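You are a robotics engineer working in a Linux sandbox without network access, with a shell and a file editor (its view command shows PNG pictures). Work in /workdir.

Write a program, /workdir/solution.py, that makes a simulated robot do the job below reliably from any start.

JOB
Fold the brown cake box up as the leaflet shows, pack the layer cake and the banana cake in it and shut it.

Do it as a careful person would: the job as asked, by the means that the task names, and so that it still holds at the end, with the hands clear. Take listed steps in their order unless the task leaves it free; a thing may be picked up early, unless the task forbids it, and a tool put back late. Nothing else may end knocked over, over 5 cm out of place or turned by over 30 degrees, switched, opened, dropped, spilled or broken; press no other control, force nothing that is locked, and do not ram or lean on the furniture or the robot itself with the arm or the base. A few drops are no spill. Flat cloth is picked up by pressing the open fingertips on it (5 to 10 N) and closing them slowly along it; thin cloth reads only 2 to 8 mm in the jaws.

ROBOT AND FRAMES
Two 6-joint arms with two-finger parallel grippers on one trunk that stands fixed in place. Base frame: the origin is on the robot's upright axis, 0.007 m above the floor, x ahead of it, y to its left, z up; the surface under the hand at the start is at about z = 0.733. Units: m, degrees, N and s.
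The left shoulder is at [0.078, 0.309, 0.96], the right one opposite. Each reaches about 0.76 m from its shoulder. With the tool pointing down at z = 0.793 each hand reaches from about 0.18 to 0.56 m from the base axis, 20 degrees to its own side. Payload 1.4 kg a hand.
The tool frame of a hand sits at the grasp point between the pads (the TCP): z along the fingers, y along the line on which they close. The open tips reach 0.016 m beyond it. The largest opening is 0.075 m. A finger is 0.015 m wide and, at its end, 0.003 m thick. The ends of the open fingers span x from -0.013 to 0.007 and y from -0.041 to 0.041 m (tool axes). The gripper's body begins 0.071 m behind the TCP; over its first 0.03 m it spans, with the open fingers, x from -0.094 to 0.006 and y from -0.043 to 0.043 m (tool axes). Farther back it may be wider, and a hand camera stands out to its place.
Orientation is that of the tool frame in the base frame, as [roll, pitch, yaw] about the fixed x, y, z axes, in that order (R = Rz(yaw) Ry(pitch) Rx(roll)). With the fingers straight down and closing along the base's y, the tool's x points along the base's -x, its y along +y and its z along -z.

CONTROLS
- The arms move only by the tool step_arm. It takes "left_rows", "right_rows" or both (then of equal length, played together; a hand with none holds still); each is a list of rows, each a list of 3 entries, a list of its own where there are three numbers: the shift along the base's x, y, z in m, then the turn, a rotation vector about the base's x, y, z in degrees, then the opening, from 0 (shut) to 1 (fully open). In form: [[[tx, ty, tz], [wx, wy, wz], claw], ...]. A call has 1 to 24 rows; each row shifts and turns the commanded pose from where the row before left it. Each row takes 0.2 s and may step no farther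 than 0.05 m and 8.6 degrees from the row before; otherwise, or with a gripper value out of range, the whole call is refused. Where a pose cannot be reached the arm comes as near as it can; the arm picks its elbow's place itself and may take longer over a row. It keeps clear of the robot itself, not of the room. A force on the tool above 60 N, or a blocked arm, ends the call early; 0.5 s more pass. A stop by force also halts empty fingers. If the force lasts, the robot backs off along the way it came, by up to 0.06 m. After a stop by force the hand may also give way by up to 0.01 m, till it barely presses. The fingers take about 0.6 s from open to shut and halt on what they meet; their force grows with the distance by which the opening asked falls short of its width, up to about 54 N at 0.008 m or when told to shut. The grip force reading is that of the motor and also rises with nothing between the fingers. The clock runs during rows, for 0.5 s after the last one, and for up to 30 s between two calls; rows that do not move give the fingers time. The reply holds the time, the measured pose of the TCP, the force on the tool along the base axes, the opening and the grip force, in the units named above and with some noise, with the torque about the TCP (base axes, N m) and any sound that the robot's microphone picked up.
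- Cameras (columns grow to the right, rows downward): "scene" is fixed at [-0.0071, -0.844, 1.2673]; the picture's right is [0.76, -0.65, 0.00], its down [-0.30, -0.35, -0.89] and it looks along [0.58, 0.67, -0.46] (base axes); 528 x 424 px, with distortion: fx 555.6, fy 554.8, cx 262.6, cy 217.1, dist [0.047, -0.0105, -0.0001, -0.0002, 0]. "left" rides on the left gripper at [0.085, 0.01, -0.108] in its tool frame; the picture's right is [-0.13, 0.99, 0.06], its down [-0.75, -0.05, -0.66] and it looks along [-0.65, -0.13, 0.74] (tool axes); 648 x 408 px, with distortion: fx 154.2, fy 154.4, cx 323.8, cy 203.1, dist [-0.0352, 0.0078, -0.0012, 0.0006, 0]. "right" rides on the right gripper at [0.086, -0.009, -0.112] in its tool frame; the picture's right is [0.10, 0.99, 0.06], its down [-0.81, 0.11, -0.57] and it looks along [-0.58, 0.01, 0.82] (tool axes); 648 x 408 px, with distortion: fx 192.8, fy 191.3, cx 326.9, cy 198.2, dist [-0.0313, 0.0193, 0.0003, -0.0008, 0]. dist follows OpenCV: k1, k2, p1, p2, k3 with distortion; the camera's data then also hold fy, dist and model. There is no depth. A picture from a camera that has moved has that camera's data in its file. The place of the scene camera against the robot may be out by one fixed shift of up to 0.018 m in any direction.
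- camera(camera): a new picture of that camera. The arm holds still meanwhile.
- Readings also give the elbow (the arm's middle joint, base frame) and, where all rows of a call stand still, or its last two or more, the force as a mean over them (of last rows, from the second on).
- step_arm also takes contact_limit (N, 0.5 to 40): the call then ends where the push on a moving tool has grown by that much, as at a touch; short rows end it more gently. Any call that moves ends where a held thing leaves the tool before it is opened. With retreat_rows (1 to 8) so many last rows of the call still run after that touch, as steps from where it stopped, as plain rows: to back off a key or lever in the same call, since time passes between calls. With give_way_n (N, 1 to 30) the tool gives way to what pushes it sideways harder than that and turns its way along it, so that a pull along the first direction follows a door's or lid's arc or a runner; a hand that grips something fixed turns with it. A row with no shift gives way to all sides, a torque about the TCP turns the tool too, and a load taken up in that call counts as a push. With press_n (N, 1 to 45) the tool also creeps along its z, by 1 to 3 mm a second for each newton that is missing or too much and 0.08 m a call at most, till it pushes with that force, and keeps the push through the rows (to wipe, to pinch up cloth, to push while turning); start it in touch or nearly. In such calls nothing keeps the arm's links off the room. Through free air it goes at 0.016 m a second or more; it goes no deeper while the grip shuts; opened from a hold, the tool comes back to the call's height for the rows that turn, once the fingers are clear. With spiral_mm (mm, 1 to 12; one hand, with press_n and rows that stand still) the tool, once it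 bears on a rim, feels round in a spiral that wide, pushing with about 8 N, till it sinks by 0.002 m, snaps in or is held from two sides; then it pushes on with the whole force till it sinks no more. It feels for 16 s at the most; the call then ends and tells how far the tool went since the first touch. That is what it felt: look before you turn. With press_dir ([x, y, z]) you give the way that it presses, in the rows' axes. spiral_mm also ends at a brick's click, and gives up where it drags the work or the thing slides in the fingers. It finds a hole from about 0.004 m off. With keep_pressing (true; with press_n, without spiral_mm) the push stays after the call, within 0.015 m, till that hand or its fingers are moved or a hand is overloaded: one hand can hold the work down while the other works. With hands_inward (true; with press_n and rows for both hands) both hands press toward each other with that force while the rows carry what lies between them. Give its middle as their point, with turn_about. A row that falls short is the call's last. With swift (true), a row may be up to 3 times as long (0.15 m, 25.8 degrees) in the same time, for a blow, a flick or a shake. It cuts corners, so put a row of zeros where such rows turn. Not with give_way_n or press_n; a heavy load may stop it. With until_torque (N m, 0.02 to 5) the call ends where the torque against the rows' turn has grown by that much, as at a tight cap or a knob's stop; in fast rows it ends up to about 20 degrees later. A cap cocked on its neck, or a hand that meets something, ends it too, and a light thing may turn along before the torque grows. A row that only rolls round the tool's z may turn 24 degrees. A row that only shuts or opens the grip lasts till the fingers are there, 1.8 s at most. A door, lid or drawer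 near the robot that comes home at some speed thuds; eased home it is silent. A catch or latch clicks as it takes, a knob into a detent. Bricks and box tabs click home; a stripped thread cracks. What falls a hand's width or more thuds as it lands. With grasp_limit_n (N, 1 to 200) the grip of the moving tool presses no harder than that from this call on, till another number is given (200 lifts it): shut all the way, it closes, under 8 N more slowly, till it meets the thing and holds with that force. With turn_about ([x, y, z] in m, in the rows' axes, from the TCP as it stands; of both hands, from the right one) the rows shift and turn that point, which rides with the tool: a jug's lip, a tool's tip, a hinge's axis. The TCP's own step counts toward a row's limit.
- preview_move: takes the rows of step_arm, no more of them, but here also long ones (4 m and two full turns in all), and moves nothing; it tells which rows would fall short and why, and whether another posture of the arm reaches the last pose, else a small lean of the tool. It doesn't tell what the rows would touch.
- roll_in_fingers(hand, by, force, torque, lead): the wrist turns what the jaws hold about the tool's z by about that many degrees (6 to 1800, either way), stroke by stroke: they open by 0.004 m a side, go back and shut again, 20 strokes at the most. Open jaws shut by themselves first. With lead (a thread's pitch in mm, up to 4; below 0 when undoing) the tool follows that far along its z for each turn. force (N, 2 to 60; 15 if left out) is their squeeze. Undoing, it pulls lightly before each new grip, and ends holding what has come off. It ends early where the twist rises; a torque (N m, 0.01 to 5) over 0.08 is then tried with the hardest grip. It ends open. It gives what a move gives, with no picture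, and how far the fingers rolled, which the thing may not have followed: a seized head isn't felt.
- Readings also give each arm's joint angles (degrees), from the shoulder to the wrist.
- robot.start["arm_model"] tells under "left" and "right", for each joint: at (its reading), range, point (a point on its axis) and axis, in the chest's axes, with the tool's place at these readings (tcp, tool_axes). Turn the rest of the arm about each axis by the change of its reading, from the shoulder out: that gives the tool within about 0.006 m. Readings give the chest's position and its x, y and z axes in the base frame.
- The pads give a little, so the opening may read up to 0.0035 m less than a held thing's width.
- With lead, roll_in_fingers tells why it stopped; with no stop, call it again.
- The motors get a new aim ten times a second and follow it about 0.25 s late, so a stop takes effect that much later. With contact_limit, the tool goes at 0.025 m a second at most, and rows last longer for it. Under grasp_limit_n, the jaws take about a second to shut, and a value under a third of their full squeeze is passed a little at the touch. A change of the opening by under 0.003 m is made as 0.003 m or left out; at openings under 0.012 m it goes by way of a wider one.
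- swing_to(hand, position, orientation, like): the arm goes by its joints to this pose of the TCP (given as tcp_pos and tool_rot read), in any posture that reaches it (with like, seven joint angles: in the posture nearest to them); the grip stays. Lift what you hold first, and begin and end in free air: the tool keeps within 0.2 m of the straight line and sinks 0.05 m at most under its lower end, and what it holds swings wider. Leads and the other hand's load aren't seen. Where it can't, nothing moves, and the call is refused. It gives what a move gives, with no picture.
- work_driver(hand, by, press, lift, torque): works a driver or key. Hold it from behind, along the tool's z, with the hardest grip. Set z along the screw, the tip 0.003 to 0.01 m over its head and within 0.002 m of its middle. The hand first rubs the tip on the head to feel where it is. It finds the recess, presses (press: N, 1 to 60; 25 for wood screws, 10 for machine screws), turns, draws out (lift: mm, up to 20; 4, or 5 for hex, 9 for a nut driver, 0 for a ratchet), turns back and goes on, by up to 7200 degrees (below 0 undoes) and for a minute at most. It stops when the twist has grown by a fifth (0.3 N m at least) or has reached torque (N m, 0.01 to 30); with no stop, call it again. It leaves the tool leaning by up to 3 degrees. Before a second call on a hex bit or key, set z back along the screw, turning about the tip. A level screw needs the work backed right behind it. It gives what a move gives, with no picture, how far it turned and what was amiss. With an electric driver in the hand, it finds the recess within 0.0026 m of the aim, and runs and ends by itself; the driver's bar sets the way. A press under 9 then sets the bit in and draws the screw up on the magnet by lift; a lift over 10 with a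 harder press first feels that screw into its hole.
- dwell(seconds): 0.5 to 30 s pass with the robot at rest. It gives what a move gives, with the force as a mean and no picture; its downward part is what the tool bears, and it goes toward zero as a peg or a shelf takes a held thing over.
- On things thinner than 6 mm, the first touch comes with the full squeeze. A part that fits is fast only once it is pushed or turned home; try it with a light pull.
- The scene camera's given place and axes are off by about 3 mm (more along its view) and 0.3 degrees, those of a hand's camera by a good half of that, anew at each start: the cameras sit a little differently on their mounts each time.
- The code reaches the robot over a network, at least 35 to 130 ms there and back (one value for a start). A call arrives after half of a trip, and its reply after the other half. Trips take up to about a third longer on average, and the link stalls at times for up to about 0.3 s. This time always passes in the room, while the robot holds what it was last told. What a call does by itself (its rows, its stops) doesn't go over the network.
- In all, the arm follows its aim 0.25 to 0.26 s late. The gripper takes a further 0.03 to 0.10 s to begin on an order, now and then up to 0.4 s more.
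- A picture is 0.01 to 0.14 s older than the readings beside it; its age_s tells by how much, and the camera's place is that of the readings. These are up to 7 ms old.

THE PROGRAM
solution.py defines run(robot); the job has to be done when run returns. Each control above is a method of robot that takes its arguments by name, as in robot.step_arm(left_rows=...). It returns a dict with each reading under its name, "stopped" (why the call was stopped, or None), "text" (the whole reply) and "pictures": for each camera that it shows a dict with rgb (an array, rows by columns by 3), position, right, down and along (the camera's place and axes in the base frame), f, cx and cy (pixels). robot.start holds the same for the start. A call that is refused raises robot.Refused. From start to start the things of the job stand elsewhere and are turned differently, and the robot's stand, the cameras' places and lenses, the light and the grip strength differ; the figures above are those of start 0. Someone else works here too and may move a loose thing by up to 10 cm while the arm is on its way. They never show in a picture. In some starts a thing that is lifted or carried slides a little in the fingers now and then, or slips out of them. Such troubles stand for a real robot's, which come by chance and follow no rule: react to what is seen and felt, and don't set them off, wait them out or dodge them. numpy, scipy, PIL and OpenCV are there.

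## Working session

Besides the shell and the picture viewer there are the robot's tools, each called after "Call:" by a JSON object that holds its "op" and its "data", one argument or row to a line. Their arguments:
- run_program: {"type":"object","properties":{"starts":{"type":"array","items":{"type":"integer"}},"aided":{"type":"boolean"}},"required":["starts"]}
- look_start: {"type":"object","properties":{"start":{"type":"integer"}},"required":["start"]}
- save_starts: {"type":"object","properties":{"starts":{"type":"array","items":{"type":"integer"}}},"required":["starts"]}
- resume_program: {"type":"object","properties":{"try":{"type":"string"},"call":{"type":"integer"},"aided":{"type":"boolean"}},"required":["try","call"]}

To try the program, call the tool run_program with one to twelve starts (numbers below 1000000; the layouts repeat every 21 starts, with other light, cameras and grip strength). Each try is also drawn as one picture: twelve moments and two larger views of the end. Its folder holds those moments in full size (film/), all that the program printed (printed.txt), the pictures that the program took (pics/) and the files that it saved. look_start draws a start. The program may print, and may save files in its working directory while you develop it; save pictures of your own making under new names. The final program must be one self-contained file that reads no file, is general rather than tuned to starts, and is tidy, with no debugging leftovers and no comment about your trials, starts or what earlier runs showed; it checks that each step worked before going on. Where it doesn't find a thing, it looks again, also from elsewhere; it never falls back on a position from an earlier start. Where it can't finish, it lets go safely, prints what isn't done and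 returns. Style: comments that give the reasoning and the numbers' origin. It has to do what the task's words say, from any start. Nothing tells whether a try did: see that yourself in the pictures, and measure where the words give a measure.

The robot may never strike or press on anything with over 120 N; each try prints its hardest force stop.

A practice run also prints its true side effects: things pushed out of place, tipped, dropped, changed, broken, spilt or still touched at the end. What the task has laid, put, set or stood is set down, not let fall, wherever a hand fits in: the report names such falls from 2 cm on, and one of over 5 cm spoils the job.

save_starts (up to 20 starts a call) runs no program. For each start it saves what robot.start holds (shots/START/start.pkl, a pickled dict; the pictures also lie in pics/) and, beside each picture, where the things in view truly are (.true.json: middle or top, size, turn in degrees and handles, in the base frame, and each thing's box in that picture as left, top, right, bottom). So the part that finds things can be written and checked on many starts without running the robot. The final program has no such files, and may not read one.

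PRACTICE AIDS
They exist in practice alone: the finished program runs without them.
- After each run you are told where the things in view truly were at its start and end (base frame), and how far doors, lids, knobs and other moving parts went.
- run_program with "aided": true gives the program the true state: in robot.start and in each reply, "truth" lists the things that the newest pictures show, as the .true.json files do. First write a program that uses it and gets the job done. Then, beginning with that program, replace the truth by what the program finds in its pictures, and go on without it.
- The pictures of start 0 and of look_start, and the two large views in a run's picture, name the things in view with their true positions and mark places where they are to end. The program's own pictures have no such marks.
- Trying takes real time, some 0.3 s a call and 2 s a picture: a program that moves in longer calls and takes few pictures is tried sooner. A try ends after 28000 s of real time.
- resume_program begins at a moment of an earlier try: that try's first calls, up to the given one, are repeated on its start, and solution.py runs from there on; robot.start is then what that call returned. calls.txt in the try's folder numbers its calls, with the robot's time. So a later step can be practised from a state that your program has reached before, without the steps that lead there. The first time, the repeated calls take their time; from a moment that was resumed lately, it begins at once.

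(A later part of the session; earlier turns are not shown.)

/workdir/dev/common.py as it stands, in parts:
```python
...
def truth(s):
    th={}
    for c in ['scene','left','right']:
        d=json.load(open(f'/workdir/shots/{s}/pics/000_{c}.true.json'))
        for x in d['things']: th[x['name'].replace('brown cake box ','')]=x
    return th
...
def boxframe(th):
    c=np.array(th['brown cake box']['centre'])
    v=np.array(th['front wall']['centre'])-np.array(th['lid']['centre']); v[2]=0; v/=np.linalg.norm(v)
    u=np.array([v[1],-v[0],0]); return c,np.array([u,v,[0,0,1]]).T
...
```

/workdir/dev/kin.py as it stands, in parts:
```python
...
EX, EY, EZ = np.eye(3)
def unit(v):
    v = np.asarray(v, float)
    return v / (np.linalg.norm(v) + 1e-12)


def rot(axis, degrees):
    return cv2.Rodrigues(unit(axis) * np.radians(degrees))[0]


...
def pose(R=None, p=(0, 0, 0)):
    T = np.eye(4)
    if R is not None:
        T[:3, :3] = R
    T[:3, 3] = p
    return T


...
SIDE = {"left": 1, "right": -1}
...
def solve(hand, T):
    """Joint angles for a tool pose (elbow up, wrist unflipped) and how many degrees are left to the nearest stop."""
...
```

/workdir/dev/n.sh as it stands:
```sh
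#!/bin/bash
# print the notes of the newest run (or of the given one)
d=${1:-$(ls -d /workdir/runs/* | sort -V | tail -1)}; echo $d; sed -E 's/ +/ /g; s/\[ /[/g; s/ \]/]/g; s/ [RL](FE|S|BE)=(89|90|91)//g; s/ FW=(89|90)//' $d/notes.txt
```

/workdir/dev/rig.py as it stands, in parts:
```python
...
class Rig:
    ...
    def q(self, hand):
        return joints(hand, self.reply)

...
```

```bash
cd /workdir/dev && cat est.py e8.py e9.py e12.py e13.py; ./n.sh; ls ../runs
```

```text
def twist(x):
    """A small move from three shifts (mm) and three turns (degrees)."""
    return pose(cv2.Rodrigues(np.radians(x[3:6]))[0], np.asarray(x[:3]) / 1000)


def sample(image, px):
    return cv2.remap(image, px[..., 0].astype(np.float32), px[..., 1].astype(np.float32), cv2.INTER_LINEAR,
                     borderMode=cv2.BORDER_REPLICATE)


class View:
    """One picture, with its lens and the arms' joint angles at that moment."""

    def __init__(self, name, data, angles):
        self.name, self.data, self.q = name, data, angles
        U, _, V = np.linalg.svd(np.column_stack([data["right"], data["down"], data["along"]]))
        self.read = pose(U @ V, data["position"])
        self.rgb = cv2.GaussianBlur(np.asarray(data["rgb"], np.float32), (0, 0), 0.6)
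        self.size = np.array(self.rgb.shape[1::-1])
        self.hue = np.log((self.rgb[..., [0, 2]] + 8) / (self.rgb[..., [1]] + 8))
        self.card = self.dark = None
        self.slack = np.zeros(6)

    def project(self, P):
        d = self.data
        z = np.maximum(P[..., 2], 1e-3)
        x, y = P[..., 0] / z, P[..., 1] / z
        k1, k2, p1, p2, k3 = d.get("dist", np.zeros(5))
        r2 = np.minimum(x * x + y * y, 7.0)
        g = 1 + r2 * (k1 + r2 * (k2 + r2 * k3))
        return np.stack([d["cx"] + d["f"] * (x * g + 2 * p1 * x * y + p2 * (r2 + 2 * x * x)),
                         d["cy"] + d.get("fy", d["f"]) * (y * g + p1 * (r2 + 2 * y * y) + 2 * p2 * x * y)], -1)

    def shows(self, P, border=4):
        px = self.project(P)
        return ((px > border) & (px < self.size - 1 - border)).all(-1) & (np.hypot(P[..., 0], P[..., 1]) < 2.3 * (P[..., 2] - 0.01))

    def learn_card(self, px):
        """Learns the card's colour in this picture from pixels that should show card."""
        hue, red = sample(self.hue, px[None])[0], sample(self.rgb, px[None])[0, :, 0]
        good = (hue[:, 0] - hue[:, 1] > 0.2) & (red > 70)
        if good.sum() < 10:
            return False
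        tone, level = np.median(hue[good], 0), np.median(red[good])
        self.card = (np.exp(-0.5 * (((self.hue - tone) / [0.07, 0.12]) ** 2).sum(-1) ** 1.5) * (self.rgb[..., 0] > 0.45 * level)).astype(np.float32)
        dark = (self.rgb.max(-1) < 0.45 * level).astype(np.uint8)
        self.dark = cv2.dilate(cv2.erode(dark, np.ones((4, 4))), np.ones((9, 9))).astype(np.float32)
        return True


FACES = {name: (lambda g: g[within(p[3], g)])(np.mgrid[-0.15:0.15:0.012, -0.34:0.2:0.012, 0:1].reshape(3, -1).T)
         for name, p in PANELS.items()}


class Belief:
    """What is known of the arms' and cameras' errors and of the box: a Kalman filter, in mm and degrees."""
    ARM = {"left": slice(0, 22), "right": slice(22, 44)}
    SCENE, BOX, FOLDS = slice(44, 50), slice(50, 56), slice(56, 56 + len(CREASES))
    SLACK = 0.15

    def __init__(self):
        arm = [2, 2, 2, 2.5, 2.5, 2.5] + [5, 5, 5, 1, 1, 1] + [2, 2, 3.5, 0.2, 0.2, 0.2] + [0.5, 0.5, 0.7, 0.4]
        sigma = arm * 2 + [10, 10, 10, 0.3, 0.3, 0.3] + [30, 30, 15, 0.01, 0.01, 5] + [0.01] * len(CREASES)
        self.x, self.cov = np.zeros(len(sigma)), np.diag(np.square(sigma))

    def box(self, x=None):
        b = (self.x if x is None else x)[self.BOX]
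        return pose(rot(EX, b[3]) @ rot(EY, b[4]) @ rot(EZ, b[5]), b[:3] / 1000)

    def folds(self, x=None):
        return dict(zip(CREASES, (self.x if x is None else x)[self.FOLDS]))

    def correction(self, hand, q, x=None, slack=0.0):
        """The move from where the hand is read to where it is."""
        e = (self.x if x is None else x)[self.ARM[hand]]
        lean = np.sin(np.radians([q[1], q[1] + q[2], q[1] + q[2] + q[3], q[4]]))
        at = pose(None, foot(hand))
        true = chain(hand, q + e[:6] + np.r_[0, e[18:] * lean, 0] + slack)[0]
        return at @ twist(e[6:12]) @ inv(at) @ true @ inv(chain(hand, q)[0])

    def camera(self, view, x=None, slack=None):
        x = self.x if x is None else x
        if view.name == "scene":
            return view.read @ twist(x[self.SCENE])
        slack = view.slack if slack is None else slack
        return self.correction(view.name, view.q[view.name], x, slack) @ view.read @ twist(x[self.ARM[view.name]][12:18])

    def camera_slopes(self, view, x):
        """How points in the camera's frame shift and turn with each state and with each joint's slack."""
        n = len(x)
        part = self.SCENE if view.name == "scene" else self.ARM[view.name]
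        C, slopes = self.camera(view, x), np.zeros((6, n + 6))
        for i in [*range(part.start, part.stop), *range(n, n + 6)]:
            y = np.r_[x, view.slack]
            y[i] += 0.01
            D = inv(self.camera(view, y[:n], y[n:])) @ C
            slopes[:, i] = np.r_[D[:3, 3], D[2, 1], D[0, 2], D[1, 0]] / 0.01
        return slopes

    def edges(self, view, x, reach):
        """Looks across each visible edge of the model for the card's edge; gives the misses (px) and their slopes."""
        B, C = self.box(x), self.camera(view, x)
        T = inv(C) @ B
        P = np.vstack([m[0][~m[2]] for m in MARKS.values()]); O = np.vstack([m[1][~m[2]] for m in MARKS.values()])
        k = ~np.any([within(p[3], P + 0.006 * O) for p in PANELS.values()], 0); P = P[k] + [0, 0, CARD / 2]; O = O[k]
        k = view.shows(apply(T, P)); P, O = P[k], O[k]
        if len(P) < 10:
            return np.zeros(0), np.zeros((0, len(x) + 6))
        Pc = apply(T, P); px = view.project(Pc)
        t = view.project(apply(T, P + 1e-4 * np.cross(EZ, O))) - px; o = view.project(apply(T, P + 1e-4 * O)) - px
        n = np.stack([t[:, 1], -t[:, 0]], 1); n /= np.linalg.norm(n, axis=1)[:, None] + 1e-12; n *= np.sign((n * o).sum(1))[:, None]
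        d = np.arange(-reach - 3, reach + 3.1, 0.5); pts = px[:, None] + d[None, :, None] * n[:, None]
        l = sample(view.card, pts); col = sample(view.rgb, pts); dk = sample(view.dark, pts)[:, 6:-6]
        step = l[:, 1:-11] * (1 - l[:, 11:-1]); gr = np.linalg.norm(col[:, 5:-7] - col[:, 7:-5], axis=-1)
        sc = step * gr ** (0.3 if reach > 6 else 1) * (dk < 0.5); j = np.clip(sc.argmax(1), 1, sc.shape[1] - 2); i = np.arange(len(j))
        a, b, c = gr[i, j - 1], gr[i, j], gr[i, j + 1]
        r = d[6:-6][j] + 0.5 * np.clip(0.5 * (a - c) / np.minimum(a - 2 * b + c, -1e-3), -1, 1); ok = (step[i, j] > 0.3) & (sc[i, j] > 0)
        G = np.stack([((view.project(Pc + 1e-5 * e) - px) * n).sum(1) / 1e-5 for e in np.eye(3)], 1)
        J = np.hstack([G, np.cross(Pc, G)]) @ view.slopes
        Gw = G @ C[:3, :3].T
        J[:, self.BOX] = np.hstack([Gw / 1000, np.radians(np.cross(P @ B[:3, :3].T, Gw))])
        return r[ok], J[ok]

    def update(self, views, reaches=(25, 25, 16, 10, 6, 4, 3, 3)):
        n, x = len(self.x), self.x.copy()
        usable = []
        for view in views:
            frames = panel_frames(self.folds())
            P = apply(inv(self.camera(view)) @ self.box(), np.vstack([apply(frames[k], FACES[k]) for k in PANELS]))
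            P = P[view.shows(P)]
            if len(P) > 10 and view.learn_card(view.project(P)):
                view.slopes = self.camera_slopes(view, x)
                usable.append(view)
        views = usable
        prior = np.eye(n + 6 * len(views)) / self.SLACK ** 2
        prior[:n, :n] = np.linalg.inv(self.cov)
        y = np.zeros(len(prior))
        for reach in reaches:
            misses, slopes = [np.zeros(0)], [np.zeros((0, len(y)))]
            for k, view in enumerate(views):
                r, J = self.edges(view, x, reach)
                wide = np.zeros((len(r), len(y)))
                wide[:, :n], wide[:, n + 6 * k:n + 6 * k + 6] = J[:, :n], J[:, n:]
                misses.append(r)
                slopes.append(wide)
            J = np.vstack(slopes)
            r = np.concatenate(misses) + J @ y
            for it in range(6):
                w = 1 / (1 + ((r - J @ y) / max(0.7, reach / (1.5 + it))) ** 2) ** 2 / max(1.0, reach / 4) ** 2
                A = J.T @ (J * w[:, None]) + prior
                y = np.linalg.solve(A, J.T @ (w * r))
            x = self.x + y[:n]
            for k, view in enumerate(views):
                view.slack = y[n + 6 * k:n + 6 * k + 6]
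        good = np.abs(r - J @ y) < 1.0
        if good.sum() > 30 and good.mean() > 0.6:
            self.x, self.cov = x, np.linalg.inv(A)[:n, :n]
        return good.sum(), len(good)
def hold_base(rig, v=-20):
    sync(rig); RH = aim([0.2, 0.8, -1], [-1, 0, 0])
    rig.travel('right', rig.B @ placed(RH, mm(0, v, 20)), 0); rig.move('right', [rig.B @ placed(RH, mm(0, v, 5))] * 2, push=[Z3, -22 * EZ]); rig.view('right')
def front(rig):
    h = 'left'; U = -15; L = 58.7; G = 75; rock = 28
    def log(t): OUT.append('%s:%.0f/%.0f/%.0f(w%.0f,%.0fN)' % (t, tnow('front'), tnow('top'), tnow('inner'), rig.reply[h + '_grip_width'] * 1000, rig.reply[h + '_grip_force']))
    def fb(): OUT.append('m%.0f,%.0f,%.0f p%.0f,%.0f,%.0f' % (*rig.miss(h) * 1000, *rig.push[h]))
    C = crease(rig, 'top', U); s = flip_for(rig, h, lambda s: [C @ placed(aim([sind(t), 0, -cosd(t)], [s, 0, 0]), Z3) for t in (0, 30)])
    def T(th, o, z, at): return C @ placed(aim([sind(th), 0, -cosd(th)], [s, 0, 0]), mm(o, 0, z), at)
    outer = lambda g, up=0: mm(0, s * g / 2, 16 - up); inner = lambda g: mm(0, -s * g / 2, 16)
    rig.travel(h, T(-2.3, L + 3, 60, outer(G)), G / 1000); rig.move(h, T(-2.3, L + 3, 6, outer(G)), speed=0.08); rig.settle(h); rig.view(h)
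    for k in range(2):
        rig.contact[h] = inner(G - 25)
        rig.move(h, [T(-2.3, L + 3, 0, outer(G))] * 2, push=[Z3, -25 * EZ]); rig.contact[h] = inner(G - 7)
        rig.move(h, T(-2.3, L + 7 - G, 3, inner(G - 6)), 0, grasp_limit_n=10)
        g = max(rig.reply[h + '_grip_width'] * 1000, L)
        rig.move(h, [T(th, L - g, 3, inner(g)) for th in np.linspace(0, rock, 6)[1:]]); rig.reply = rig.robot.dwell(seconds=4); log('rock')
        rig.gap[h] = max(rig.reply[h + '_grip_width'], 0.04); w = rig.gap[h] * 1000
        rig.move(h, [T(rock, L - g, 3, inner(w)), T(rock, L - g, 3, inner(w + 5)), T(rock, L - g + 4, 5, inner(75)), T(rock, L - g + 10, 45, inner(75))], [w / 1000 + 0.003, w / 1000 + 0.006, 0.075, 0.075], [-20 * EZ, -12 * EZ, Z3, Z3], grasp_limit_n=200)
        rig.contact[h] = TIP; log('free')
        t0 = tnow('top') + tnow('inner')
        if t0 > 10 or MOCK: break
        rig.move(h, [T(-2.3, L + 5, 45, outer(G)), T(-2.3, L + 3, 5, outer(G))]); rig.settle(h, 0.0015)
    note(tstate()); sync(rig); t0 = max(t0, 8)
    F = lambda a, tot, r: apply(panel_frames(dict(front=a, top=tot / 2, inner=tot / 2))['inner'], mm(0, 141.3 + r, -1.5))[1:] * 1000
    def A(t, v, z, g): return rig.B @ placed(aim([0, -sind(t), -cosd(t)], [0, s, 0]), mm(U / 2, v, z), inner(g))
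    def B(t, v, z, g): return rig.B @ placed(aim([0, -sind(t), -cosd(t)], [0, s, 0]), mm(U / 2, v, z), outer(g))
    rig.move(h, [A(0, 190, 70, 0), A(58, 212, 30, 0), A(58, 200, 4, 0)], 0); rig.settle(h)
    rig.move(h, [A(58, 198, 1, 0), A(58, 183, 1, 0)], push=-1.5 * EZ, speed=0.05); log('in'); fb()
    for a, r, t, g in [(5, 40, 56, 0), (12, 37, 52, 0), (20, 35, 48, 0), (30, 33, 42, 0), (40, 32, 36, 0), (50, 32, 32, 40), (60, 32, 32, 75), (70, 32, 32, 75), (80, 32, 32, 75), (88, 32, 32, 75), (90, 32, 32, 75)]:
        push = rig.needed(h, 14); rig.contact[h] = inner(g)
        rig.move(h, A(t, *F(a, t0 + (85 - t0) * a / 90, r), g), g / 1000, push, speed=0.06); log('a%d' % a); fb()
    rig.view('scene'); rig.view('right'); rig.reply = rig.robot.dwell(seconds=1); note(tstate())
    for tot in (90, 105, 120, 135, 150, 160, 170, 180):
        e = F(90, tot, 32); z = min(28, e[1]); g = np.hypot(83 - e[0], e[1] - z); push = rig.needed(h, 14); rig.contact[h] = outer(g)
        rig.move(h, B(np.degrees(np.arcsin((e[1] - z) / g)), 83, z, g), g / 1000, push, speed=0.04); log('r%d' % tot); fb()
        if tot in (135,): rig.view('scene'); rig.view('right'); note(tstate())
    rig.view('right'); rig.reply = rig.robot.dwell(seconds=3); note(tstate())
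    rig.move(h, gap=0.006, push=rig.needed(h, 14)); log('pinch'); fb(); rig.move(h, gap=0.002, push=rig.needed(h, 14)); log('pinch'); fb(); rig.view('right')
    rig.move(h, gap=0.018, push=Z3); log('open'); rig.view('right'); rig.reply = rig.robot.dwell(seconds=1); note(tstate())
def main(robot):
    rig = resumed(robot); sync(rig)
    hold(rig, 'right', 0, -200); rig.move('left', push=Z3)
    for n in ('far front ear', 'near front ear'): ear(rig, 'left', n, 147)
    away(rig, 'left'); rig.move('right', push=Z3); hold_base(rig); rig.reply = rig.robot.dwell(seconds=1); note(tstate())
    front(rig)
def roll(rig):
    h = 'left'; U = -15; s = int(np.sign(rig.goal[h][:3, 1] @ rig.B[:3, 1]))
    def log(t): OUT.append('%s:%.0f/%.0f/%.0f(w%.0f,%.0fN)' % (t, tnow('front'), tnow('top'), tnow('inner'), rig.reply[h + '_grip_width'] * 1000, rig.reply[h + '_grip_force']))
    def fb(): OUT.append('m%.0f,%.0f,%.0f p%.0f,%.0f,%.0f' % (*rig.miss(h) * 1000, *rig.push[h]))
    outer = lambda g, up=0: mm(0, s * g / 2, 16 - up)
    F = lambda a, tot, r: apply(panel_frames(dict(front=a, top=tot / 2, inner=tot / 2))['inner'], mm(0, 141.3 + r, -1.5))[1:] * 1000
    def B(t, v, z, g): return rig.B @ placed(aim([0, -sind(t), -cosd(t)], [0, s, 0]), mm(U / 2, v, z), outer(g))
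    rig.move('right', push=-10 * EZ)
    for tot, r in ((90, 33), (105, 35), (120, 38), (135, 42), (145, 46), (152, 47), (152, 47)):
        e = F(90, tot, r); z = min(28, e[1]); g = np.hypot(83 - e[0], e[1] - z); push = rig.needed(h, 14); rig.contact[h] = outer(g)
        rig.move(h, B(np.degrees(np.arcsin((e[1] - z) / g)), 83, z, g), g / 1000, push, speed=0.04); log('r%d' % tot); fb()
    note(tstate())
    rig.move(h, B(0, 83, 6, 26), 0.027, rig.needed(h, 14)); log('low'); fb()
    rig.move(h, B(0, 83, 6, 14), 0); log('pinch'); fb(); rig.reply = rig.robot.dwell(seconds=3); log('dwell'); OUT.append(rig.reply['text'].split('\n')[-1][:60]); note(tstate())
    rig.view('right'); rig.move(h, gap=0.04, push=Z3); log('open'); rig.view('right'); rig.reply = rig.robot.dwell(seconds=1); note(tstate())
def main(robot):
    rig = resumed(robot); sync(rig); roll(rig)
    if tnow('top') + tnow('inner') < 170 and not MOCK: return
    away(rig, 'left'); rig.move('right', push=Z3)
    carry(rig, 'right', 412, -60, 0, v=0)
    fold(rig, 'right', 'near wing', -228, 45.2, 150, strokes=2)
    fold(rig, 'right', 'far wing', -228, 45.2, 150, strokes=2)
    fold(rig, 'right', 'flap', 0, 45.8, 160)
def shut(rig):
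    h = 'right'; sync(rig)
    def log(t): OUT.append('%s:%.0f/%.0f/%s' % (t, tnow('back'), tnow('lid'), REC.truth().get('lid flap', {}).get('now', '')))
    def fb(): OUT.append('m%.0f,%.0f,%.0f p%.0f,%.0f,%.0f' % (*rig.miss(h) * 1000, *rig.push[h]))
    W = lambda s: rig.B @ placed(aim([0.35, 0, -1], [0, s, 0]), mm(-25, 78, 25)); W = W(flip_for(rig, 'left', lambda s: [W(s)]))
    rig.travel('left', W, 0.04); rig.settle('left', 0.002); rig.move('left', gap=0.007)
    Fr = lambda b, l, f: panel_frames(dict(back=b, lid=l, flap=f))
    G = lambda s: placed(aim([0.35, 1, 0], [0, 0, s]), mm(0, -287.2 - 22, 0))
    way = [(0, 0, 100), (7, 5, 100), (13, 9, 100), (21, 12, 100), (32, 14, 100)]
    s = flip_for(rig, h, lambda s: [rig.B @ Fr(*w)['flap'] @ G(s) for w in way]); P = [rig.B @ Fr(*w)['flap'] @ G(s) for w in way]
    rig.travel(h, P[0], 0.04); rig.move(h, gap=0); rig.move(h, P, speed=0.1); rig.reply = rig.robot.dwell(seconds=4); log('lift'); rig.view('scene')
    rig.move(h, P[3]); rig.move(h, gap=0.075); rig.move(h, P[3] @ pose(None, mm(0, 0, -20))); log('rest'); note(tstate())
    b0, l0 = (5, 5) if MOCK else (tnow('back'), tnow('lid')); sync(rig); assert b0 + l0 > 4
    def T(b, l, r, t, off=0): return rig.B @ placed(aim([0.3, sind(t), -cosd(t)], [0, 1, 0]), apply(Fr(b, l, 0)['lid'], mm(0, -134.5 - r, -3 - off)))
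    low = lambda v, z: rig.B @ placed(aim([0.3, sind(58), -cosd(58)], [0, 1, 0]), mm(0, v, z))
    rig.travel(h, low(-320, 25), 0, 0.17); rig.move(h, low(-305, 8)); rig.settle(h, 0.002); rig.move(h, low(-262, 8), speed=0.08); log('in')
    for b, l, t in [(14, 11, 58), (25, 18, 58), (42, 20, 58), (60, 20, 58), (80, 20, 55), (90, 22, 50), (90, 23, 50), (90, 45, 35), (90, 58, 25)]:
        rig.move(h, [T(b0 + (b - b0) * k, l0 + (l - l0) * k, 120, t) for k in (0.5, 1)], push=rig.needed(h, 6), speed=0.1); b0, l0 = b, l; log('go'); fb(); assert MOCK or tnow('back') + tnow('lid') > b + l - 20
        if l == 23:
            rig.reply = rig.robot.dwell(seconds=4); rig.view('scene'); rig.move('left', gap=0.035); up = pose(None, mm(0, 0, 42)) @ W
            rig.move('left', [up, pose(None, mm(0, 110, 0)) @ up]); rig.travel('left', rig.B @ placed(aim([0.2, -1, -1], [1, 0, 0]), mm(0, 100, 60)), 0, 0.06); note(tstate()); sync(rig)
    rig.view('scene'); rig.view('left'); rig.reply = rig.robot.dwell(seconds=1); note(tstate())
    for l in (66, 72, 76, 80, 85, 90, 90):
        rig.move(h, T(90, l, 120, 20), push=rig.needed(h, 8), speed=0.05); log('l%d' % l); fb()
    rig.view('scene'); rig.view('left'); rig.reply = rig.robot.dwell(seconds=10); note(rig.reply.get('heard'), tstate())
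    rig.move('left', push=Z3); rig.move('left', pose(None, mm(0, 40, 30)) @ rig.goal['left'])
    rig.move(h, T(90, 90, 120, 20, 100), push=Z3, speed=0.05); log('off'); rig.view('scene'); rig.reply = rig.robot.dwell(seconds=10); log('later'); note(tstate())
def main(robot):
    rig = resumed(robot); sync(rig); h = 'left'
    def log(t): OUT.append('%s:%.0f/%.0f/%.0f' % (t, tnow('front'), tnow('top'), tnow('inner')))
    for N, F in ((20, 35), (12, 35), (6, 25)):
        rig.move(h, gap=0, push=-F * EZ, grasp_limit_n=N); log('seat'); OUT.append('w%.1f %.0fN' % (rig.reply['left_grip_width'] * 1000, rig.reply['left_grip_force'])); OUT.append(rig.miss(h))
    rig.move(h, push=Z3); log('eased'); rig.move(h, gap=0.04, grasp_limit_n=200); log('open'); note(tstate())
    assert MOCK or tnow('top') > 78
    rig.move('right', push=Z3); rig.move('right', pose(None, mm(0, -60, 90)) @ rig.goal['right']); away(rig, 'right')
    away(rig, 'left')
    fold(rig, 'right', 'near wing', -228, 45.2, 154, strokes=2)
    fold(rig, 'right', 'far wing', -228, 45.2, 156, strokes=2)
    fold(rig, 'right', 'flap', 0, 45.8, 162)
    shut(rig)
def shut(rig):
    h = 'right'; sync(rig)
    def log(t): OUT.append('%s:%.0f/%.0f/%s' % (t, tnow('back'), tnow('lid'), REC.truth().get('lid flap', {}).get('now', '')))
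    def fb(): OUT.append('m%.0f,%.0f,%.0f p%.0f,%.0f,%.0f' % (*rig.miss(h) * 1000, *rig.push[h]))
    W = lambda s: rig.B @ placed(aim([0, -sind(50), -cosd(50)], [s, 0, 0]), mm(-91.4, 38, 36)); W = W(1); assert W[1, 0] > 0
    rig.travel('left', W, 0.04); rig.settle('left', 0.002); rig.move('left', gap=0); rig.move('left', push=-10 * EZ)
    Fr = lambda b, l, f: panel_frames(dict(back=b, lid=l, flap=f))
    G = lambda s: placed(aim([0.35, 1, 0], [0, 0, s]), mm(0, -287.2 - 22, 0))
    way = [(0, 0, 100), (7, 5, 100), (12, 10, 100), (18, 17, 100), (25, 21, 100)]
    s = flip_for(rig, h, lambda s: [rig.B @ Fr(*w)['flap'] @ G(s) for w in way]); P = [rig.B @ Fr(*w)['flap'] @ G(s) for w in way]
    rig.travel(h, P[0], 0.04); rig.move(h, gap=0); rig.move(h, P, speed=0.1); rig.reply = rig.robot.dwell(seconds=4); log('lift'); rig.view('scene')
    rig.move(h, P[3]); rig.move(h, gap=0.075); rig.move(h, P[3] @ pose(None, mm(0, 0, -20))); log('rest'); note(tstate())
    b0, l0 = (5, 5) if MOCK else (tnow('back'), tnow('lid')); sync(rig); assert b0 + l0 > 4
    def T(b, l, r, t, off=0): return rig.B @ placed(aim([0.3, sind(t), -cosd(t)], [0, 1, 0]), apply(Fr(b, l, 0)['lid'], mm(0, -134.5 - r, -3 - off)))
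    low = lambda v, z: rig.B @ placed(aim([0.3, sind(58), -cosd(58)], [0, 1, 0]), mm(0, v, z))
    rig.travel(h, low(-320, 25), 0, 0.17); rig.move(h, low(-305, 8)); rig.settle(h, 0.002); rig.move(h, low(-262, 8), speed=0.08); log('in')
    for b, l, t in [(14, 11, 58), (25, 18, 58), (42, 20, 58), (60, 20, 58), (80, 20, 55), (90, 25, 50), (90, 40, 40), (90, 52, 30), (90, 60, 25)]:
        rig.move(h, [T(b0 + (b - b0) * k, l0 + (l - l0) * k, 120, t) for k in (0.5, 1)], push=rig.needed(h, 6), speed=0.1); b0, l0 = b, l; log('go'); fb(); assert MOCK or tnow('back') + tnow('lid') > b + l - 20
        if l == 52:
            rig.reply = rig.robot.dwell(seconds=4); rig.view('scene'); rig.move('left', push=Z3); rig.move('left', gap=0.022); rig.move('left', W @ pose(None, mm(0, 0, -110)), speed=0.08); note(tstate()); sync(rig)
    rig.view('scene'); rig.view('left'); rig.reply = rig.robot.dwell(seconds=1); note(tstate())
    for l in (66, 72, 76, 80, 85, 90, 90):
        rig.move(h, T(90, l, 120, 20), push=rig.needed(h, 8), speed=0.05); log('l%d' % l); fb()
    rig.view('scene'); rig.view('left'); rig.reply = rig.robot.dwell(seconds=10); note(rig.reply.get('heard'), tstate())
    rig.move('left', push=Z3); rig.move('left', pose(None, mm(0, 40, 30)) @ rig.goal['left'])
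    rig.move(h, T(90, 90, 120, 20, 100), push=Z3, speed=0.05); log('off'); rig.view('scene'); rig.reply = rig.robot.dwell(seconds=10); log('later'); note(tstate())
def main(robot):
    rig = resumed(robot); shut(rig)
/workdir/runs/036_start5
[382] lift:30/13/103.2 rest:7/-3/96.9 box [0.414, 0.02, 0.746] -179.0 t0 WT=82 IW=97 BW=7 LID=-3 RW=90 LW=93 FL=97
[395] in:7/-4/96.9 go:21/7/96.8 m-6,1,-0 p-0,3,-0 go:33/11/96.8 m4,-6,-2 p-1,3,0 go:47/11/96.8 m6,-3,2 p-1,1,-0 go:65/11/96.8 m5,-2,0 p-1,1,0 go:85/10/96.8 m2,-1,-5 p0,1,0 go:90/20/96.8 m-0,1,-3 p0,1,-1 go:90/31/96.9 m-3,6,-10 p1,2,-1 go:90/31/97.2 m-9,16,-28 p2,4,-4 EXC AssertionError() shut:709 < main:719
003_start0
004_start0
005_start4
006_start4
007_start4
008_start4
009_start4
010_start4
011_start4
012_start4
013_start4
014_start4
015_start4
016_start4
017_start4
018_start4
019_start4
020_start5
021_start5
022_start5
023_start5
024_start5
025_start5
026_start5
027_start5
028_start5
029_start5
030_start5
031_start5
032_start5
033_start5
034_start5
035_start5
036_start5
```

```bash
cd /workdir/dev && cat pic.py mock.py ck.py lg.py common.py; ls ../runs/036_start5 ../runs/036_start5/pics | head -80; cat e11.py | head -100
```

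```text
"""pic.py RUN name[:x0,y0,x1,y1] ... : montage of a run's pictures (hand pictures upright) to /tmp/a.png"""
import sys,glob,cv2,numpy as np
d=sorted(glob.glob('/workdir/runs/%s*'%(sys.argv[1] if sys.argv[1]!='.' else '')),key=lambda s:int(s.split('/')[-1].split('_')[0]))[-1]
ims=[]
import pickle; log=pickle.load(open(d+'/log.pkl','rb'))
for a in sys.argv[2:]:
    n,*c=a.split(':')
    if n[0]=='f': f='film'; im=cv2.imread(glob.glob(d+'/film/%s_*.png'%n[1:])[0])
    else:
        i=int(n.rstrip('lrs')); want=n[-1] if n[-1] in 'lrs' else 'lrs'
        while not [k for k in log[i][2]['pictures'] if k[0] in want]: i+=1
        f=[k for k in log[i][2]['pictures'] if k[0] in want][0]; im=log[i][2]['pictures'][f]['rgb'][...,::-1]; n='%d %s'%(i,f)
    if 'left' in f or 'right' in f: im=im[::-1,::-1]
    if c: x0,y0,x1,y1=map(int,c[0].split(',')); im=im[y0:y1,x0:x1]
    s=min(600/im.shape[1],430/im.shape[0]); im=cv2.resize(im,None,fx=s,fy=s,interpolation=cv2.INTER_CUBIC)
    cv2.putText(im,n,(4,16),0,0.55,(0,255,255),2); ims.append(im)
H=max(i.shape[0] for i in ims); W=max(i.shape[1] for i in ims); nc=min(len(ims),2 if len(ims)<=4 else 3)
out=np.zeros((H*((len(ims)+nc-1)//nc),W*nc,3),np.uint8)
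for k,i in enumerate(ims): out[k//nc*H:k//nc*H+i.shape[0],k%nc*W:k%nc*W+i.shape[1]]=i
cv2.imwrite('/tmp/a.png',out)
"""Kinematics-only stand-in for the robot, to catch unreachable poses and typos before a real try."""
import sys,os; sys.path.insert(0,'/workdir'); sys.path.insert(0,'/workdir/dev')
from common import *
import solution as S
class Mock:
    class Refused(Exception): pass
    def __init__(s,n):
        s.start=start(n); s.start['truth']=list(truth(n).values())
        if S.BLOB: p=s.start['pictures']; s.start=pickle.load(open('/tmp/ckreply.pkl','rb')); s.start['pictures']=p; s.start['stopped']=None
        s.T={h:S.read_pose(h,s.start) for h in S.SIDE}; s.r=dict(s.start); s.r['text']='time_s'
    def step_arm(s,**kw):
        r=dict(s.r)
        for h in S.SIDE:
            for t,w,g in kw.get(h+'_rows',[]):
                s.T[h]=S.pose(S.rot(w,np.linalg.norm(w))@s.T[h][:3,:3],s.T[h][:3,3]+t); r[h+'_grip_width']=g*0.075
            q=S.solve(h,s.T[h])[0]; k=-S.SIDE[h]
            r[h+'_joint angles']=[k*q[0],q[1],0,q[2],q[3],90+k*q[4],k*q[5]]; r[h+'_tcp_pos']=s.T[h][:3,3]
            r[h+'_tool_rot']=S.Rotation.from_matrix(s.T[h][:3,:3]).as_euler('xyz',degrees=True)
        s.r=r; return r
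    def dwell(s,**kw): return s.r
    def camera(s,camera):
        p=dict(s.start['pictures'][camera]); p['rgb']=p['rgb']*0
        return {'pictures':{camera:p},'truth':s.start['truth'],'text':'','stopped':None}
S.MOCK=True; os.chdir('/tmp'); S.run(Mock(int(sys.argv[1]))); print('mock done',len(S.REC.log))
"""ck.py RUN CALL: writes ckpt.py, the program's state at that call, for resume_program."""
import sys,glob,pickle,base64,zlib,os,numpy as np
d=glob.glob('/workdir/runs/%s*'%sys.argv[1])[0]; c=int(sys.argv[2]); log=pickle.load(open(d+'/log.pkl','rb'))
if os.path.exists(d+'/states.pkl'): st=pickle.loads(pickle.load(open(d+'/states.pkl','rb'))[c])
else:
    from cmdtrack import *
    sys.path.insert(0,'/workdir'); import solution as S
    o=pickle.load(open(d+'/rig.pkl','rb')); b=S.Belief(); b.x=o['x']; r=log[c][2]; C=track(log)[c]
    st=dict(belief=dict(x=o['x'],cov=o['cov']),off=o['off'],command=C,ordered=dict(C),goal={h:b.correction(h,joints(h,r))@read_pose(h,r) for h in SIDE},gap={h:r[h+'_grip_width'] for h in SIDE})
st.pop('reply',None)
i=c
while 'left_tcp_pos' not in log[i][2]: i-=1
pickle.dump(log[i][2],open('/tmp/ckreply.pkl','wb'))
open('/workdir/dev/ckpt.py','w').write('FIRST = %d\nBLOB = %r\n'%(c,base64.b64encode(zlib.compress(pickle.dumps(st)))))
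"""lg.py RUN hand a b key..."""
import sys,glob,pickle,numpy as np
d=sorted(glob.glob('/workdir/runs/%s*'%(sys.argv[1] if sys.argv[1]!='.' else '')),key=lambda s:int(s.split('/')[-1].split('_')[0]))[-1]
log=pickle.load(open(d+'/log.pkl','rb')); h=sys.argv[2]
for i in range(int(sys.argv[3]),min(len(log),int(sys.argv[4]))):
    n,k,r=log[i]
    if h+'_grip_width' not in r: continue
    t={x['name'].replace('brown cake box ',''):x for x in r.get('truth',[])}; rows=k.get(h+'_rows')
    print(i,n[:2],rows and '%d g%.1f'%(len(rows),rows[-1][2]*75),'w%.1f %.0fN'%(r[h+'_grip_width']*1e3,r[h+'_grip_force']),*np.round(np.array(r[h+'_tcp_pos'])*1e3).astype(int),'F',*np.round(r[h+'_wrist_force']).astype(int),
      '|',*[t[x]['now'] if x in t else '-' for x in sys.argv[5:]],*([*np.round(np.array(t['brown cake box']['centre'])*1e3).astype(int),t['brown cake box']['tilt']] if 'brown cake box' in t else []),'STOP' if r['stopped'] else '')
import json,pickle,numpy as np
def truth(s):
    th={}
    for c in ['scene','left','right']:
        d=json.load(open(f'/workdir/shots/{s}/pics/000_{c}.true.json'))
        for x in d['things']: th[x['name'].replace('brown cake box ','')]=x
    return th
def start(s): return pickle.load(open(f'/workdir/shots/{s}/start.pkl','rb'))
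def boxframe(th):
    c=np.array(th['brown cake box']['centre'])
    v=np.array(th['front wall']['centre'])-np.array(th['lid']['centre']); v[2]=0; v/=np.linalg.norm(v)
    u=np.array([v[1],-v[0],0]); return c,np.array([u,v,[0,0,1]]).T
import cv2
def project(cam,P):
    P=np.asarray(P,float); d=P-cam['position']
    z=d@cam['along']; x=d@cam['right']/z; y=d@cam['down']/z
    k1,k2,p1,p2,k3=cam['dist']; r2=x*x+y*y; f=1+k1*r2+k2*r2*r2+k3*r2**3
    xd=x*f+2*p1*x*y+p2*(r2+2*x*x); yd=y*f+p1*(r2+2*y*y)+2*p2*x*y
    return np.stack([cam['cx']+cam['f']*xd,cam['cy']+cam['fy']*yd],-1)
../runs/036_start5:
calls.txt
film
film.png
log.pkl
notes.txt
pics
printed.txt
solution.py
states.pkl

../runs/036_start5/pics:
432_scene.json
432_scene.png
def hold_base(rig, v=-20):
    sync(rig); RH = aim([0.2, 0.8, -1], [-1, 0, 0])
    rig.travel('right', rig.B @ placed(RH, mm(0, v, 20)), 0); rig.move('right', [rig.B @ placed(RH, mm(0, v, 5))] * 2, push=[Z3, -22 * EZ]); rig.view('right')
def front(rig):
    h = 'left'; U = -15; L = 58.7; G = 75; rock = 28
    def log(t): OUT.append('%s:%.0f/%.0f/%.0f(w%.0f,%.0fN)' % (t, tnow('front'), tnow('top'), tnow('inner'), rig.reply[h + '_grip_width'] * 1000, rig.reply[h + '_grip_force']))
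    def fb(): OUT.append('m%.0f,%.0f,%.0f p%.0f,%.0f,%.0f' % (*rig.miss(h) * 1000, *rig.push[h]))
    C = crease(rig, 'top', U); s = flip_for(rig, h, lambda s: [C @ placed(aim([sind(t), 0, -cosd(t)], [s, 0, 0]), Z3) for t in (0, 30)])
    def T(th, o, z, at): return C @ placed(aim([sind(th), 0, -cosd(th)], [s, 0, 0]), mm(o, 0, z), at)
    outer = lambda g, up=0: mm(0, s * g / 2, 16 - up); inner = lambda g: mm(0, -s * g / 2, 16)
    rig.travel(h, T(-2.3, L + 3, 60, outer(G)), G / 1000); rig.move(h, T(-2.3, L + 3, 6, outer(G)), speed=0.08); rig.settle(h); rig.view(h)
    for k in range(4):
        rig.contact[h] = inner(G - 25)
        rig.move(h, [T(-2.3, L + 3, 0, outer(G))] * 2, push=[Z3, -25 * EZ]); rig.contact[h] = inner(G - 7)
        rig.move(h, T(-2.3, L + 7 - G, 3, inner(G - 6)), 0, grasp_limit_n=10)
        g = max(rig.reply[h + '_grip_width'] * 1000, L)
        rig.move(h, [T(th, L - g, 3, inner(g)) for th in np.linspace(0, rock, 6)[1:]]); rig.reply = rig.robot.dwell(seconds=4); log('rock')
        rig.gap[h] = max(rig.reply[h + '_grip_width'], 0.04); w = rig.gap[h] * 1000
        rig.move(h, [T(rock, L - g, 3, inner(w)), T(rock, L - g, 3, inner(w + 5)), T(rock, L - g + 4, 5, inner(75)), T(rock, L - g + 10, 45, inner(75))], [w / 1000 + 0.003, w / 1000 + 0.006, 0.075, 0.075], [-20 * EZ, -12 * EZ, Z3, Z3], grasp_limit_n=200)
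        rig.contact[h] = TIP; log('free')
        t0 = tnow('top') + tnow('inner')
        if t0 > 10 or MOCK: break
        rig.move(h, [T(-2.3, L + 5, 45, outer(G)), T(-2.3, L + 3, 5, outer(G))]); rig.settle(h, 0.0015)
    note(tstate()); sync(rig); t0 = max(t0, 8)
    F = lambda a, tot, r: apply(panel_frames(dict(front=a, top=tot / 2, inner=tot / 2))['inner'], mm(0, 141.3 + r, -1.5))[1:] * 1000
    def A(t, v, z, g): return rig.B @ placed(aim([0, -sind(t), -cosd(t)], [0, s, 0]), mm(U / 2, v, z), inner(g))
    def B(t, v, z, g): return rig.B @ placed(aim([0, -sind(t), -cosd(t)], [0, s, 0]), mm(U / 2, v, z), outer(g))
    rig.move(h, [A(0, 190, 70, 0), A(58, 212, 30, 0), A(58, 200, 4, 0)], 0); rig.settle(h)
    rig.move(h, [A(58, 198, 1, 0), A(58, 183, 1, 0)], push=-1.5 * EZ, speed=0.05); log('in'); fb()
    for a, r, t, g in [(5, 40, 56, 0), (12, 37, 52, 0), (20, 35, 48, 0), (30, 33, 42, 0), (40, 32, 36, 0), (50, 32, 32, 40), (60, 32, 32, 75), (70, 32, 32, 75), (80, 32, 32, 75), (88, 32, 32, 75), (90, 32, 32, 75)]:
        push = rig.needed(h, 14); rig.contact[h] = inner(g)
        rig.move(h, A(t, *F(a, t0 + (85 - t0) * a / 90, r), g), g / 1000, push, speed=0.06); log('a%d' % a); fb()
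    rig.view('scene'); rig.view('right'); rig.reply = rig.robot.dwell(seconds=1); note(tstate())
    for tot in (90, 105, 120, 135, 150, 160, 170, 180):
        e = F(90, tot, 32); z = min(28, e[1]); g = np.hypot(83 - e[0], e[1] - z); push = rig.needed(h, 14); rig.contact[h] = outer(g)
        rig.move(h, B(np.degrees(np.arcsin((e[1] - z) / g)), 83, z, g), g / 1000, push, speed=0.04); log('r%d' % tot); fb()
        if tot in (135,): rig.view('scene'); rig.view('right'); note(tstate())
    rig.view('right'); rig.reply = rig.robot.dwell(seconds=3); note(tstate())
    rig.move(h, gap=0.006, push=rig.needed(h, 14)); log('pinch'); fb(); rig.move(h, gap=0.002, push=rig.needed(h, 14)); log('pinch'); fb(); rig.view('right')
    rig.move(h, gap=0.018, push=Z3); log('open'); rig.view('right'); rig.reply = rig.robot.dwell(seconds=1); note(tstate())
def roll(rig):
    h = 'left'; U = -15; s = int(np.sign(rig.goal[h][:3, 1] @ rig.B[:3, 1]))
    def log(t): OUT.append('%s:%.0f/%.0f/%.0f(w%.0f,%.0fN)' % (t, tnow('front'), tnow('top'), tnow('inner'), rig.reply[h + '_grip_width'] * 1000, rig.reply[h + '_grip_force']))
    def fb(): OUT.append('m%.0f,%.0f,%.0f p%.0f,%.0f,%.0f' % (*rig.miss(h) * 1000, *rig.push[h]))
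    outer = lambda g, up=0: mm(0, s * g / 2, 16 - up)
    F = lambda a, tot, r: apply(panel_frames(dict(front=a, top=tot / 2, inner=tot / 2))['inner'], mm(0, 141.3 + r, -1.5))[1:] * 1000
    def B(t, v, z, g): return rig.B @ placed(aim([0, -sind(t), -cosd(t)], [0, s, 0]), mm(U / 2, v, z), outer(g))
    rig.move('right', push=-10 * EZ)
    for tot, r in ((90, 33), (105, 35), (120, 38), (135, 42), (145, 46), (152, 47), (152, 47)):
        e = F(90, tot, r); z = min(28, e[1]); g = np.hypot(83 - e[0], e[1] - z); push = rig.needed(h, 14); rig.contact[h] = outer(g)
        rig.move(h, B(np.degrees(np.arcsin((e[1] - z) / g)), 83, z, g), g / 1000, push, speed=0.04); log('r%d' % tot); fb()
    note(tstate())
    rig.move(h, B(0, 83, 6, 26), 0.027, rig.needed(h, 14)); log('low'); fb()
    rig.move(h, B(0, 83, 6, 14), 0); log('pinch'); fb(); rig.reply = rig.robot.dwell(seconds=3); log('dwell'); note(tstate())
    rig.view('right'); rig.move(h, gap=0.04, push=Z3); log('open'); rig.view('right'); rig.reply = rig.robot.dwell(seconds=1); note(tstate())
    P = lambda s, z=55: rig.B @ placed(aim(-EZ, [s, 0, 0]), mm(U, 76, z)); s = flip_for(rig, h, lambda s: [P(s)]); rig.contact[h] = TIP
    rig.travel(h, P(s, 62), 0); rig.settle(h); rig.move(h, [P(s)] * 2, push=[Z3, -20 * EZ]); log('press'); fb(); rig.move(h, [P(s), P(s, 70)], push=Z3); log('off'); note(tstate())
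def shut(rig):
    h = 'right'; sync(rig)
    def log(t): OUT.append('%s:%.0f/%.0f/%s' % (t, tnow('back'), tnow('lid'), REC.truth().get('lid flap', {}).get('now', '')))
    def fb(): OUT.append('m%.0f,%.0f,%.0f p%.0f,%.0f,%.0f' % (*rig.miss(h) * 1000, *rig.push[h]))
    W = lambda s: rig.B @ placed(aim([0.35, 0, -1], [0, s, 0]), mm(-25, 78, 25)); W = W(flip_for(rig, 'left', lambda s: [W(s)]))
    rig.travel('left', W, 0.04); rig.settle('left', 0.002); rig.move('left', gap=0.007)
    Fr = lambda b, l, f: panel_frames(dict(back=b, lid=l, flap=f))
    G = lambda s: placed(aim([0.35, 1, 0], [0, 0, s]), mm(0, -287.2 - 22, 0))
    way = [(0, 0, 100), (7, 5, 100), (13, 9, 100), (21, 12, 100), (32, 14, 100)]
    s = flip_for(rig, h, lambda s: [rig.B @ Fr(*w)['flap'] @ G(s) for w in way]); P = [rig.B @ Fr(*w)['flap'] @ G(s) for w in way]
    rig.travel(h, P[0], 0.04); rig.move(h, gap=0); rig.move(h, P, speed=0.1); rig.reply = rig.robot.dwell(seconds=4); log('lift'); rig.view('scene')
    rig.move(h, P[3]); rig.move(h, gap=0.075); rig.move(h, P[3] @ pose(None, mm(0, 0, -20))); log('rest'); note(tstate())
    b0, l0 = (5, 5) if MOCK else (tnow('back'), tnow('lid')); sync(rig); assert b0 + l0 > 4
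    def T(b, l, r, t, off=0): return rig.B @ placed(aim([0.3, sind(t), -cosd(t)], [0, 1, 0]), apply(Fr(b, l, 0)['lid'], mm(0, -134.5 - r, -3 - off)))
    low = lambda v, z: rig.B @ placed(aim([0.3, sind(58), -cosd(58)], [0, 1, 0]), mm(0, v, z))
    rig.travel(h, low(-320, 25), 0, 0.17); rig.move(h, low(-305, 8)); rig.settle(h, 0.002); rig.move(h, low(-262, 8), speed=0.08); log('in')
    for b, l, t in [(14, 11, 58), (25, 18, 58), (42, 20, 58), (60, 20, 58), (80, 20, 55), (90, 22, 50), (90, 23, 50), (90, 45, 35), (90, 58, 25)]:
        rig.move(h, [T(b0 + (b - b0) * k, l0 + (l - l0) * k, 120, t) for k in (0.5, 1)], push=rig.needed(h, 6), speed=0.1); b0, l0 = b, l; log('go'); fb(); assert MOCK or tnow('back') + tnow('lid') > b + l - 20
        if l == 23:
            rig.reply = rig.robot.dwell(seconds=4); rig.view('scene'); rig.move('left', gap=0.035); up = pose(None, mm(0, 0, 42)) @ W
            rig.move('left', [up, pose(None, mm(0, 110, 0)) @ up]); rig.travel('left', rig.B @ placed(aim([0.2, -1, -1], [1, 0, 0]), mm(0, 100, 60)), 0, 0.06); note(tstate()); sync(rig)
    rig.view('scene'); rig.view('left'); rig.reply = rig.robot.dwell(seconds=1); note(tstate())
    for l in (66, 72, 76, 80, 85, 90, 90):
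        rig.move(h, T(90, l, 120, 20), push=rig.needed(h, 8), speed=0.05); log('l%d' % l); fb()
    rig.view('scene'); rig.view('left'); rig.reply = rig.robot.dwell(seconds=10); note(rig.reply.get('heard'), tstate())
    rig.move('left', push=Z3); rig.move('left', pose(None, mm(0, 40, 30)) @ rig.goal['left'])
    rig.move(h, T(90, 90, 120, 20, 100), push=Z3, speed=0.05); log('off'); rig.view('scene'); rig.reply = rig.robot.dwell(seconds=10); log('later'); note(tstate())
def main(robot):
    rig = resumed(robot); sync(rig)
    away(rig, 'right'); hold(rig, 'left', -20, 175)
    for n in ('far back ear', 'near back ear'): ear(rig, 'right', n, 154)
    hold(rig, 'right', 0, -200); rig.move('left', push=Z3)
    for n in ('far front ear', 'near front ear'): ear(rig, 'left', n, 149)
    away(rig, 'left'); rig.move('right', push=Z3); hold_base(rig); rig.reply = rig.robot.dwell(seconds=1); note(tstate())
    front(rig); roll(rig)
    away(rig, 'left'); rig.move('right', push=Z3)
    fold(rig, 'right', 'near wing', -228, 45.2, 154, strokes=2)
    fold(rig, 'right', 'far wing', -228, 45.2, 156, strokes=2)
    fold(rig, 'right', 'flap', 0, 45.8, 162)
    shut(rig)
```

View /workdir/runs/036_start5/film.png

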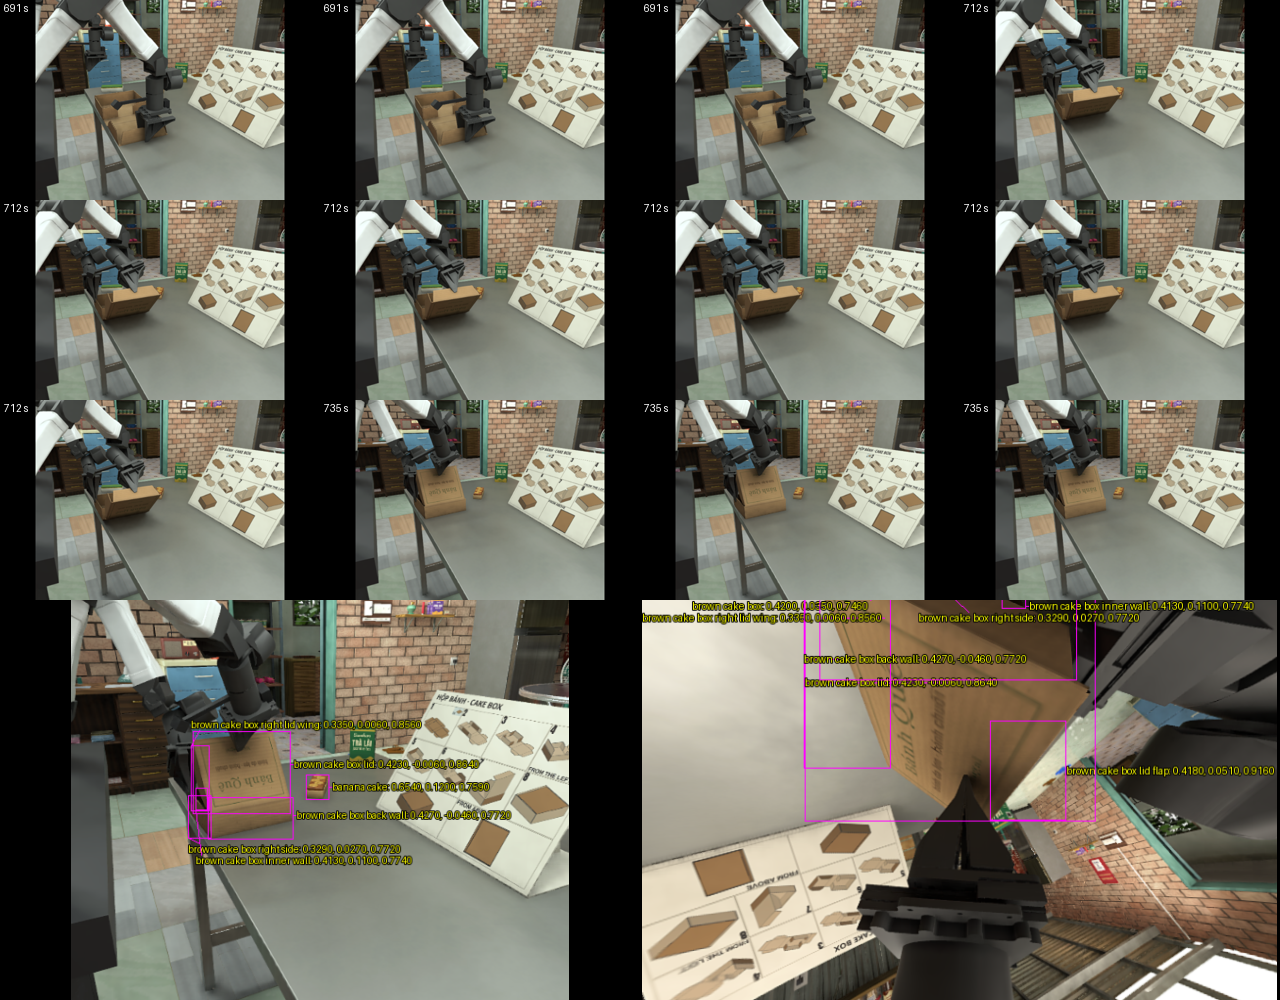

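View /workdir/start0/pics/000_scene.png

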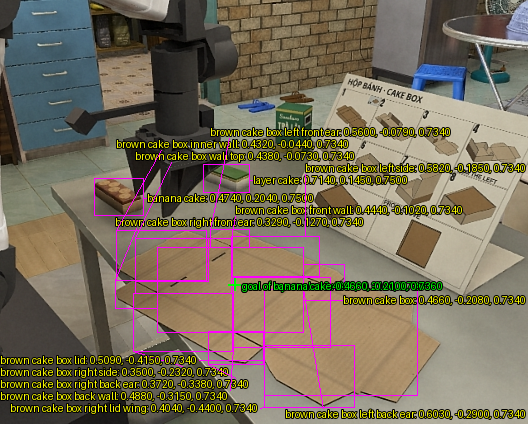

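```bash
cd /workdir/dev && cat > ck_cakes.py <<'E'
from common import *
from kin import *
def aim(z, y):
    z = unit(z); y = unit(np.asarray(y, float) - np.dot(y, z) * z)
    return np.column_stack([np.cross(y, z), y, z])
print({k:v for k,v in truth(5)['banana cake'].items()})
for s in range(21):
    th=truth(s); c,R=boxframe(th); o='%2d box %.2f %.2f %4.0f'%(s,c[0],c[1],np.degrees(np.arctan2(R[1,0],R[0,0])))
    for n in ('layer cake','banana cake'):
        if n not in th: o+=' | ?'; continue
        t=th[n]; p=np.array(t['centre']); yaw=(t['yaw']+90)%180-90
        a=rot(EZ,yaw)[:,0]; b=rot(EZ,yaw)[:,1]; best=None
        for h in SIDE:
          for roll in sorted(range(-50,51,5),key=abs):
            for pitch in sorted(range(-70,71,5),key=abs):
                for sg in (1,-1):
                    Rm=rot(a,roll)@rot(b,pitch)@aim(-EZ,sg*b); q,m=solve(h,pose(Rm,p+[0,0,0.005]))
                    if m>4 and q[2]>28 and (best is None or abs(roll)*3+abs(pitch)<best[0]): best=(abs(roll)*3+abs(pitch),h[0],roll,pitch)
        o+=' | %.2f %5.2f yaw%4.0f %s'%(p[0],p[1],yaw,best and best[1:])
    for n in th:
        if 'tea' in n or 'leaf' in n or 'match' in n: o+=' %s(%.2f %.2f)'%(n[:4],*th[n]['centre'][:2])
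    print(o)
E
python3 ck_cakes.py
```

```text
{'name': 'banana cake', 'centre': [0.654, 0.12, 0.759], 'size': [0.118, 0.044, 0.03], 'yaw': 58.0, 'tilt': 0, 'foot_top_z': [0.744, 0.775]}
 0 box 0.47 -0.21   12 | 0.71  0.14 yaw -81 ('l', 35, 0) | 0.47  0.20 yaw -89 ('l', 0, 0)
 1 box 0.45 -0.12   26 | 0.58  0.23 yaw -52 ('l', 0, -10) | 0.53  0.09 yaw  -2 ('l', 0, -10)Traceback (most recent call last):
  File "/workdir/dev/ck_cakes.py", line 8, in <module>
    th=truth(s); c,R=boxframe(th); o='%2d box %.2f %.2f %4.0f'%(s,c[0],c[1],np.degrees(np.arctan2(R[1,0],R[0,0])))
                     ~~~~~~~~^^^^
  File "/workdir/dev/common.py", line 11, in boxframe
    v=np.array(th['front wall']['centre'])-np.array(th['lid']['centre']); v[2]=0; v/=np.linalg.norm(v)
               ~~^^^^^^^^^^^^^^
KeyError: 'front wall'
```

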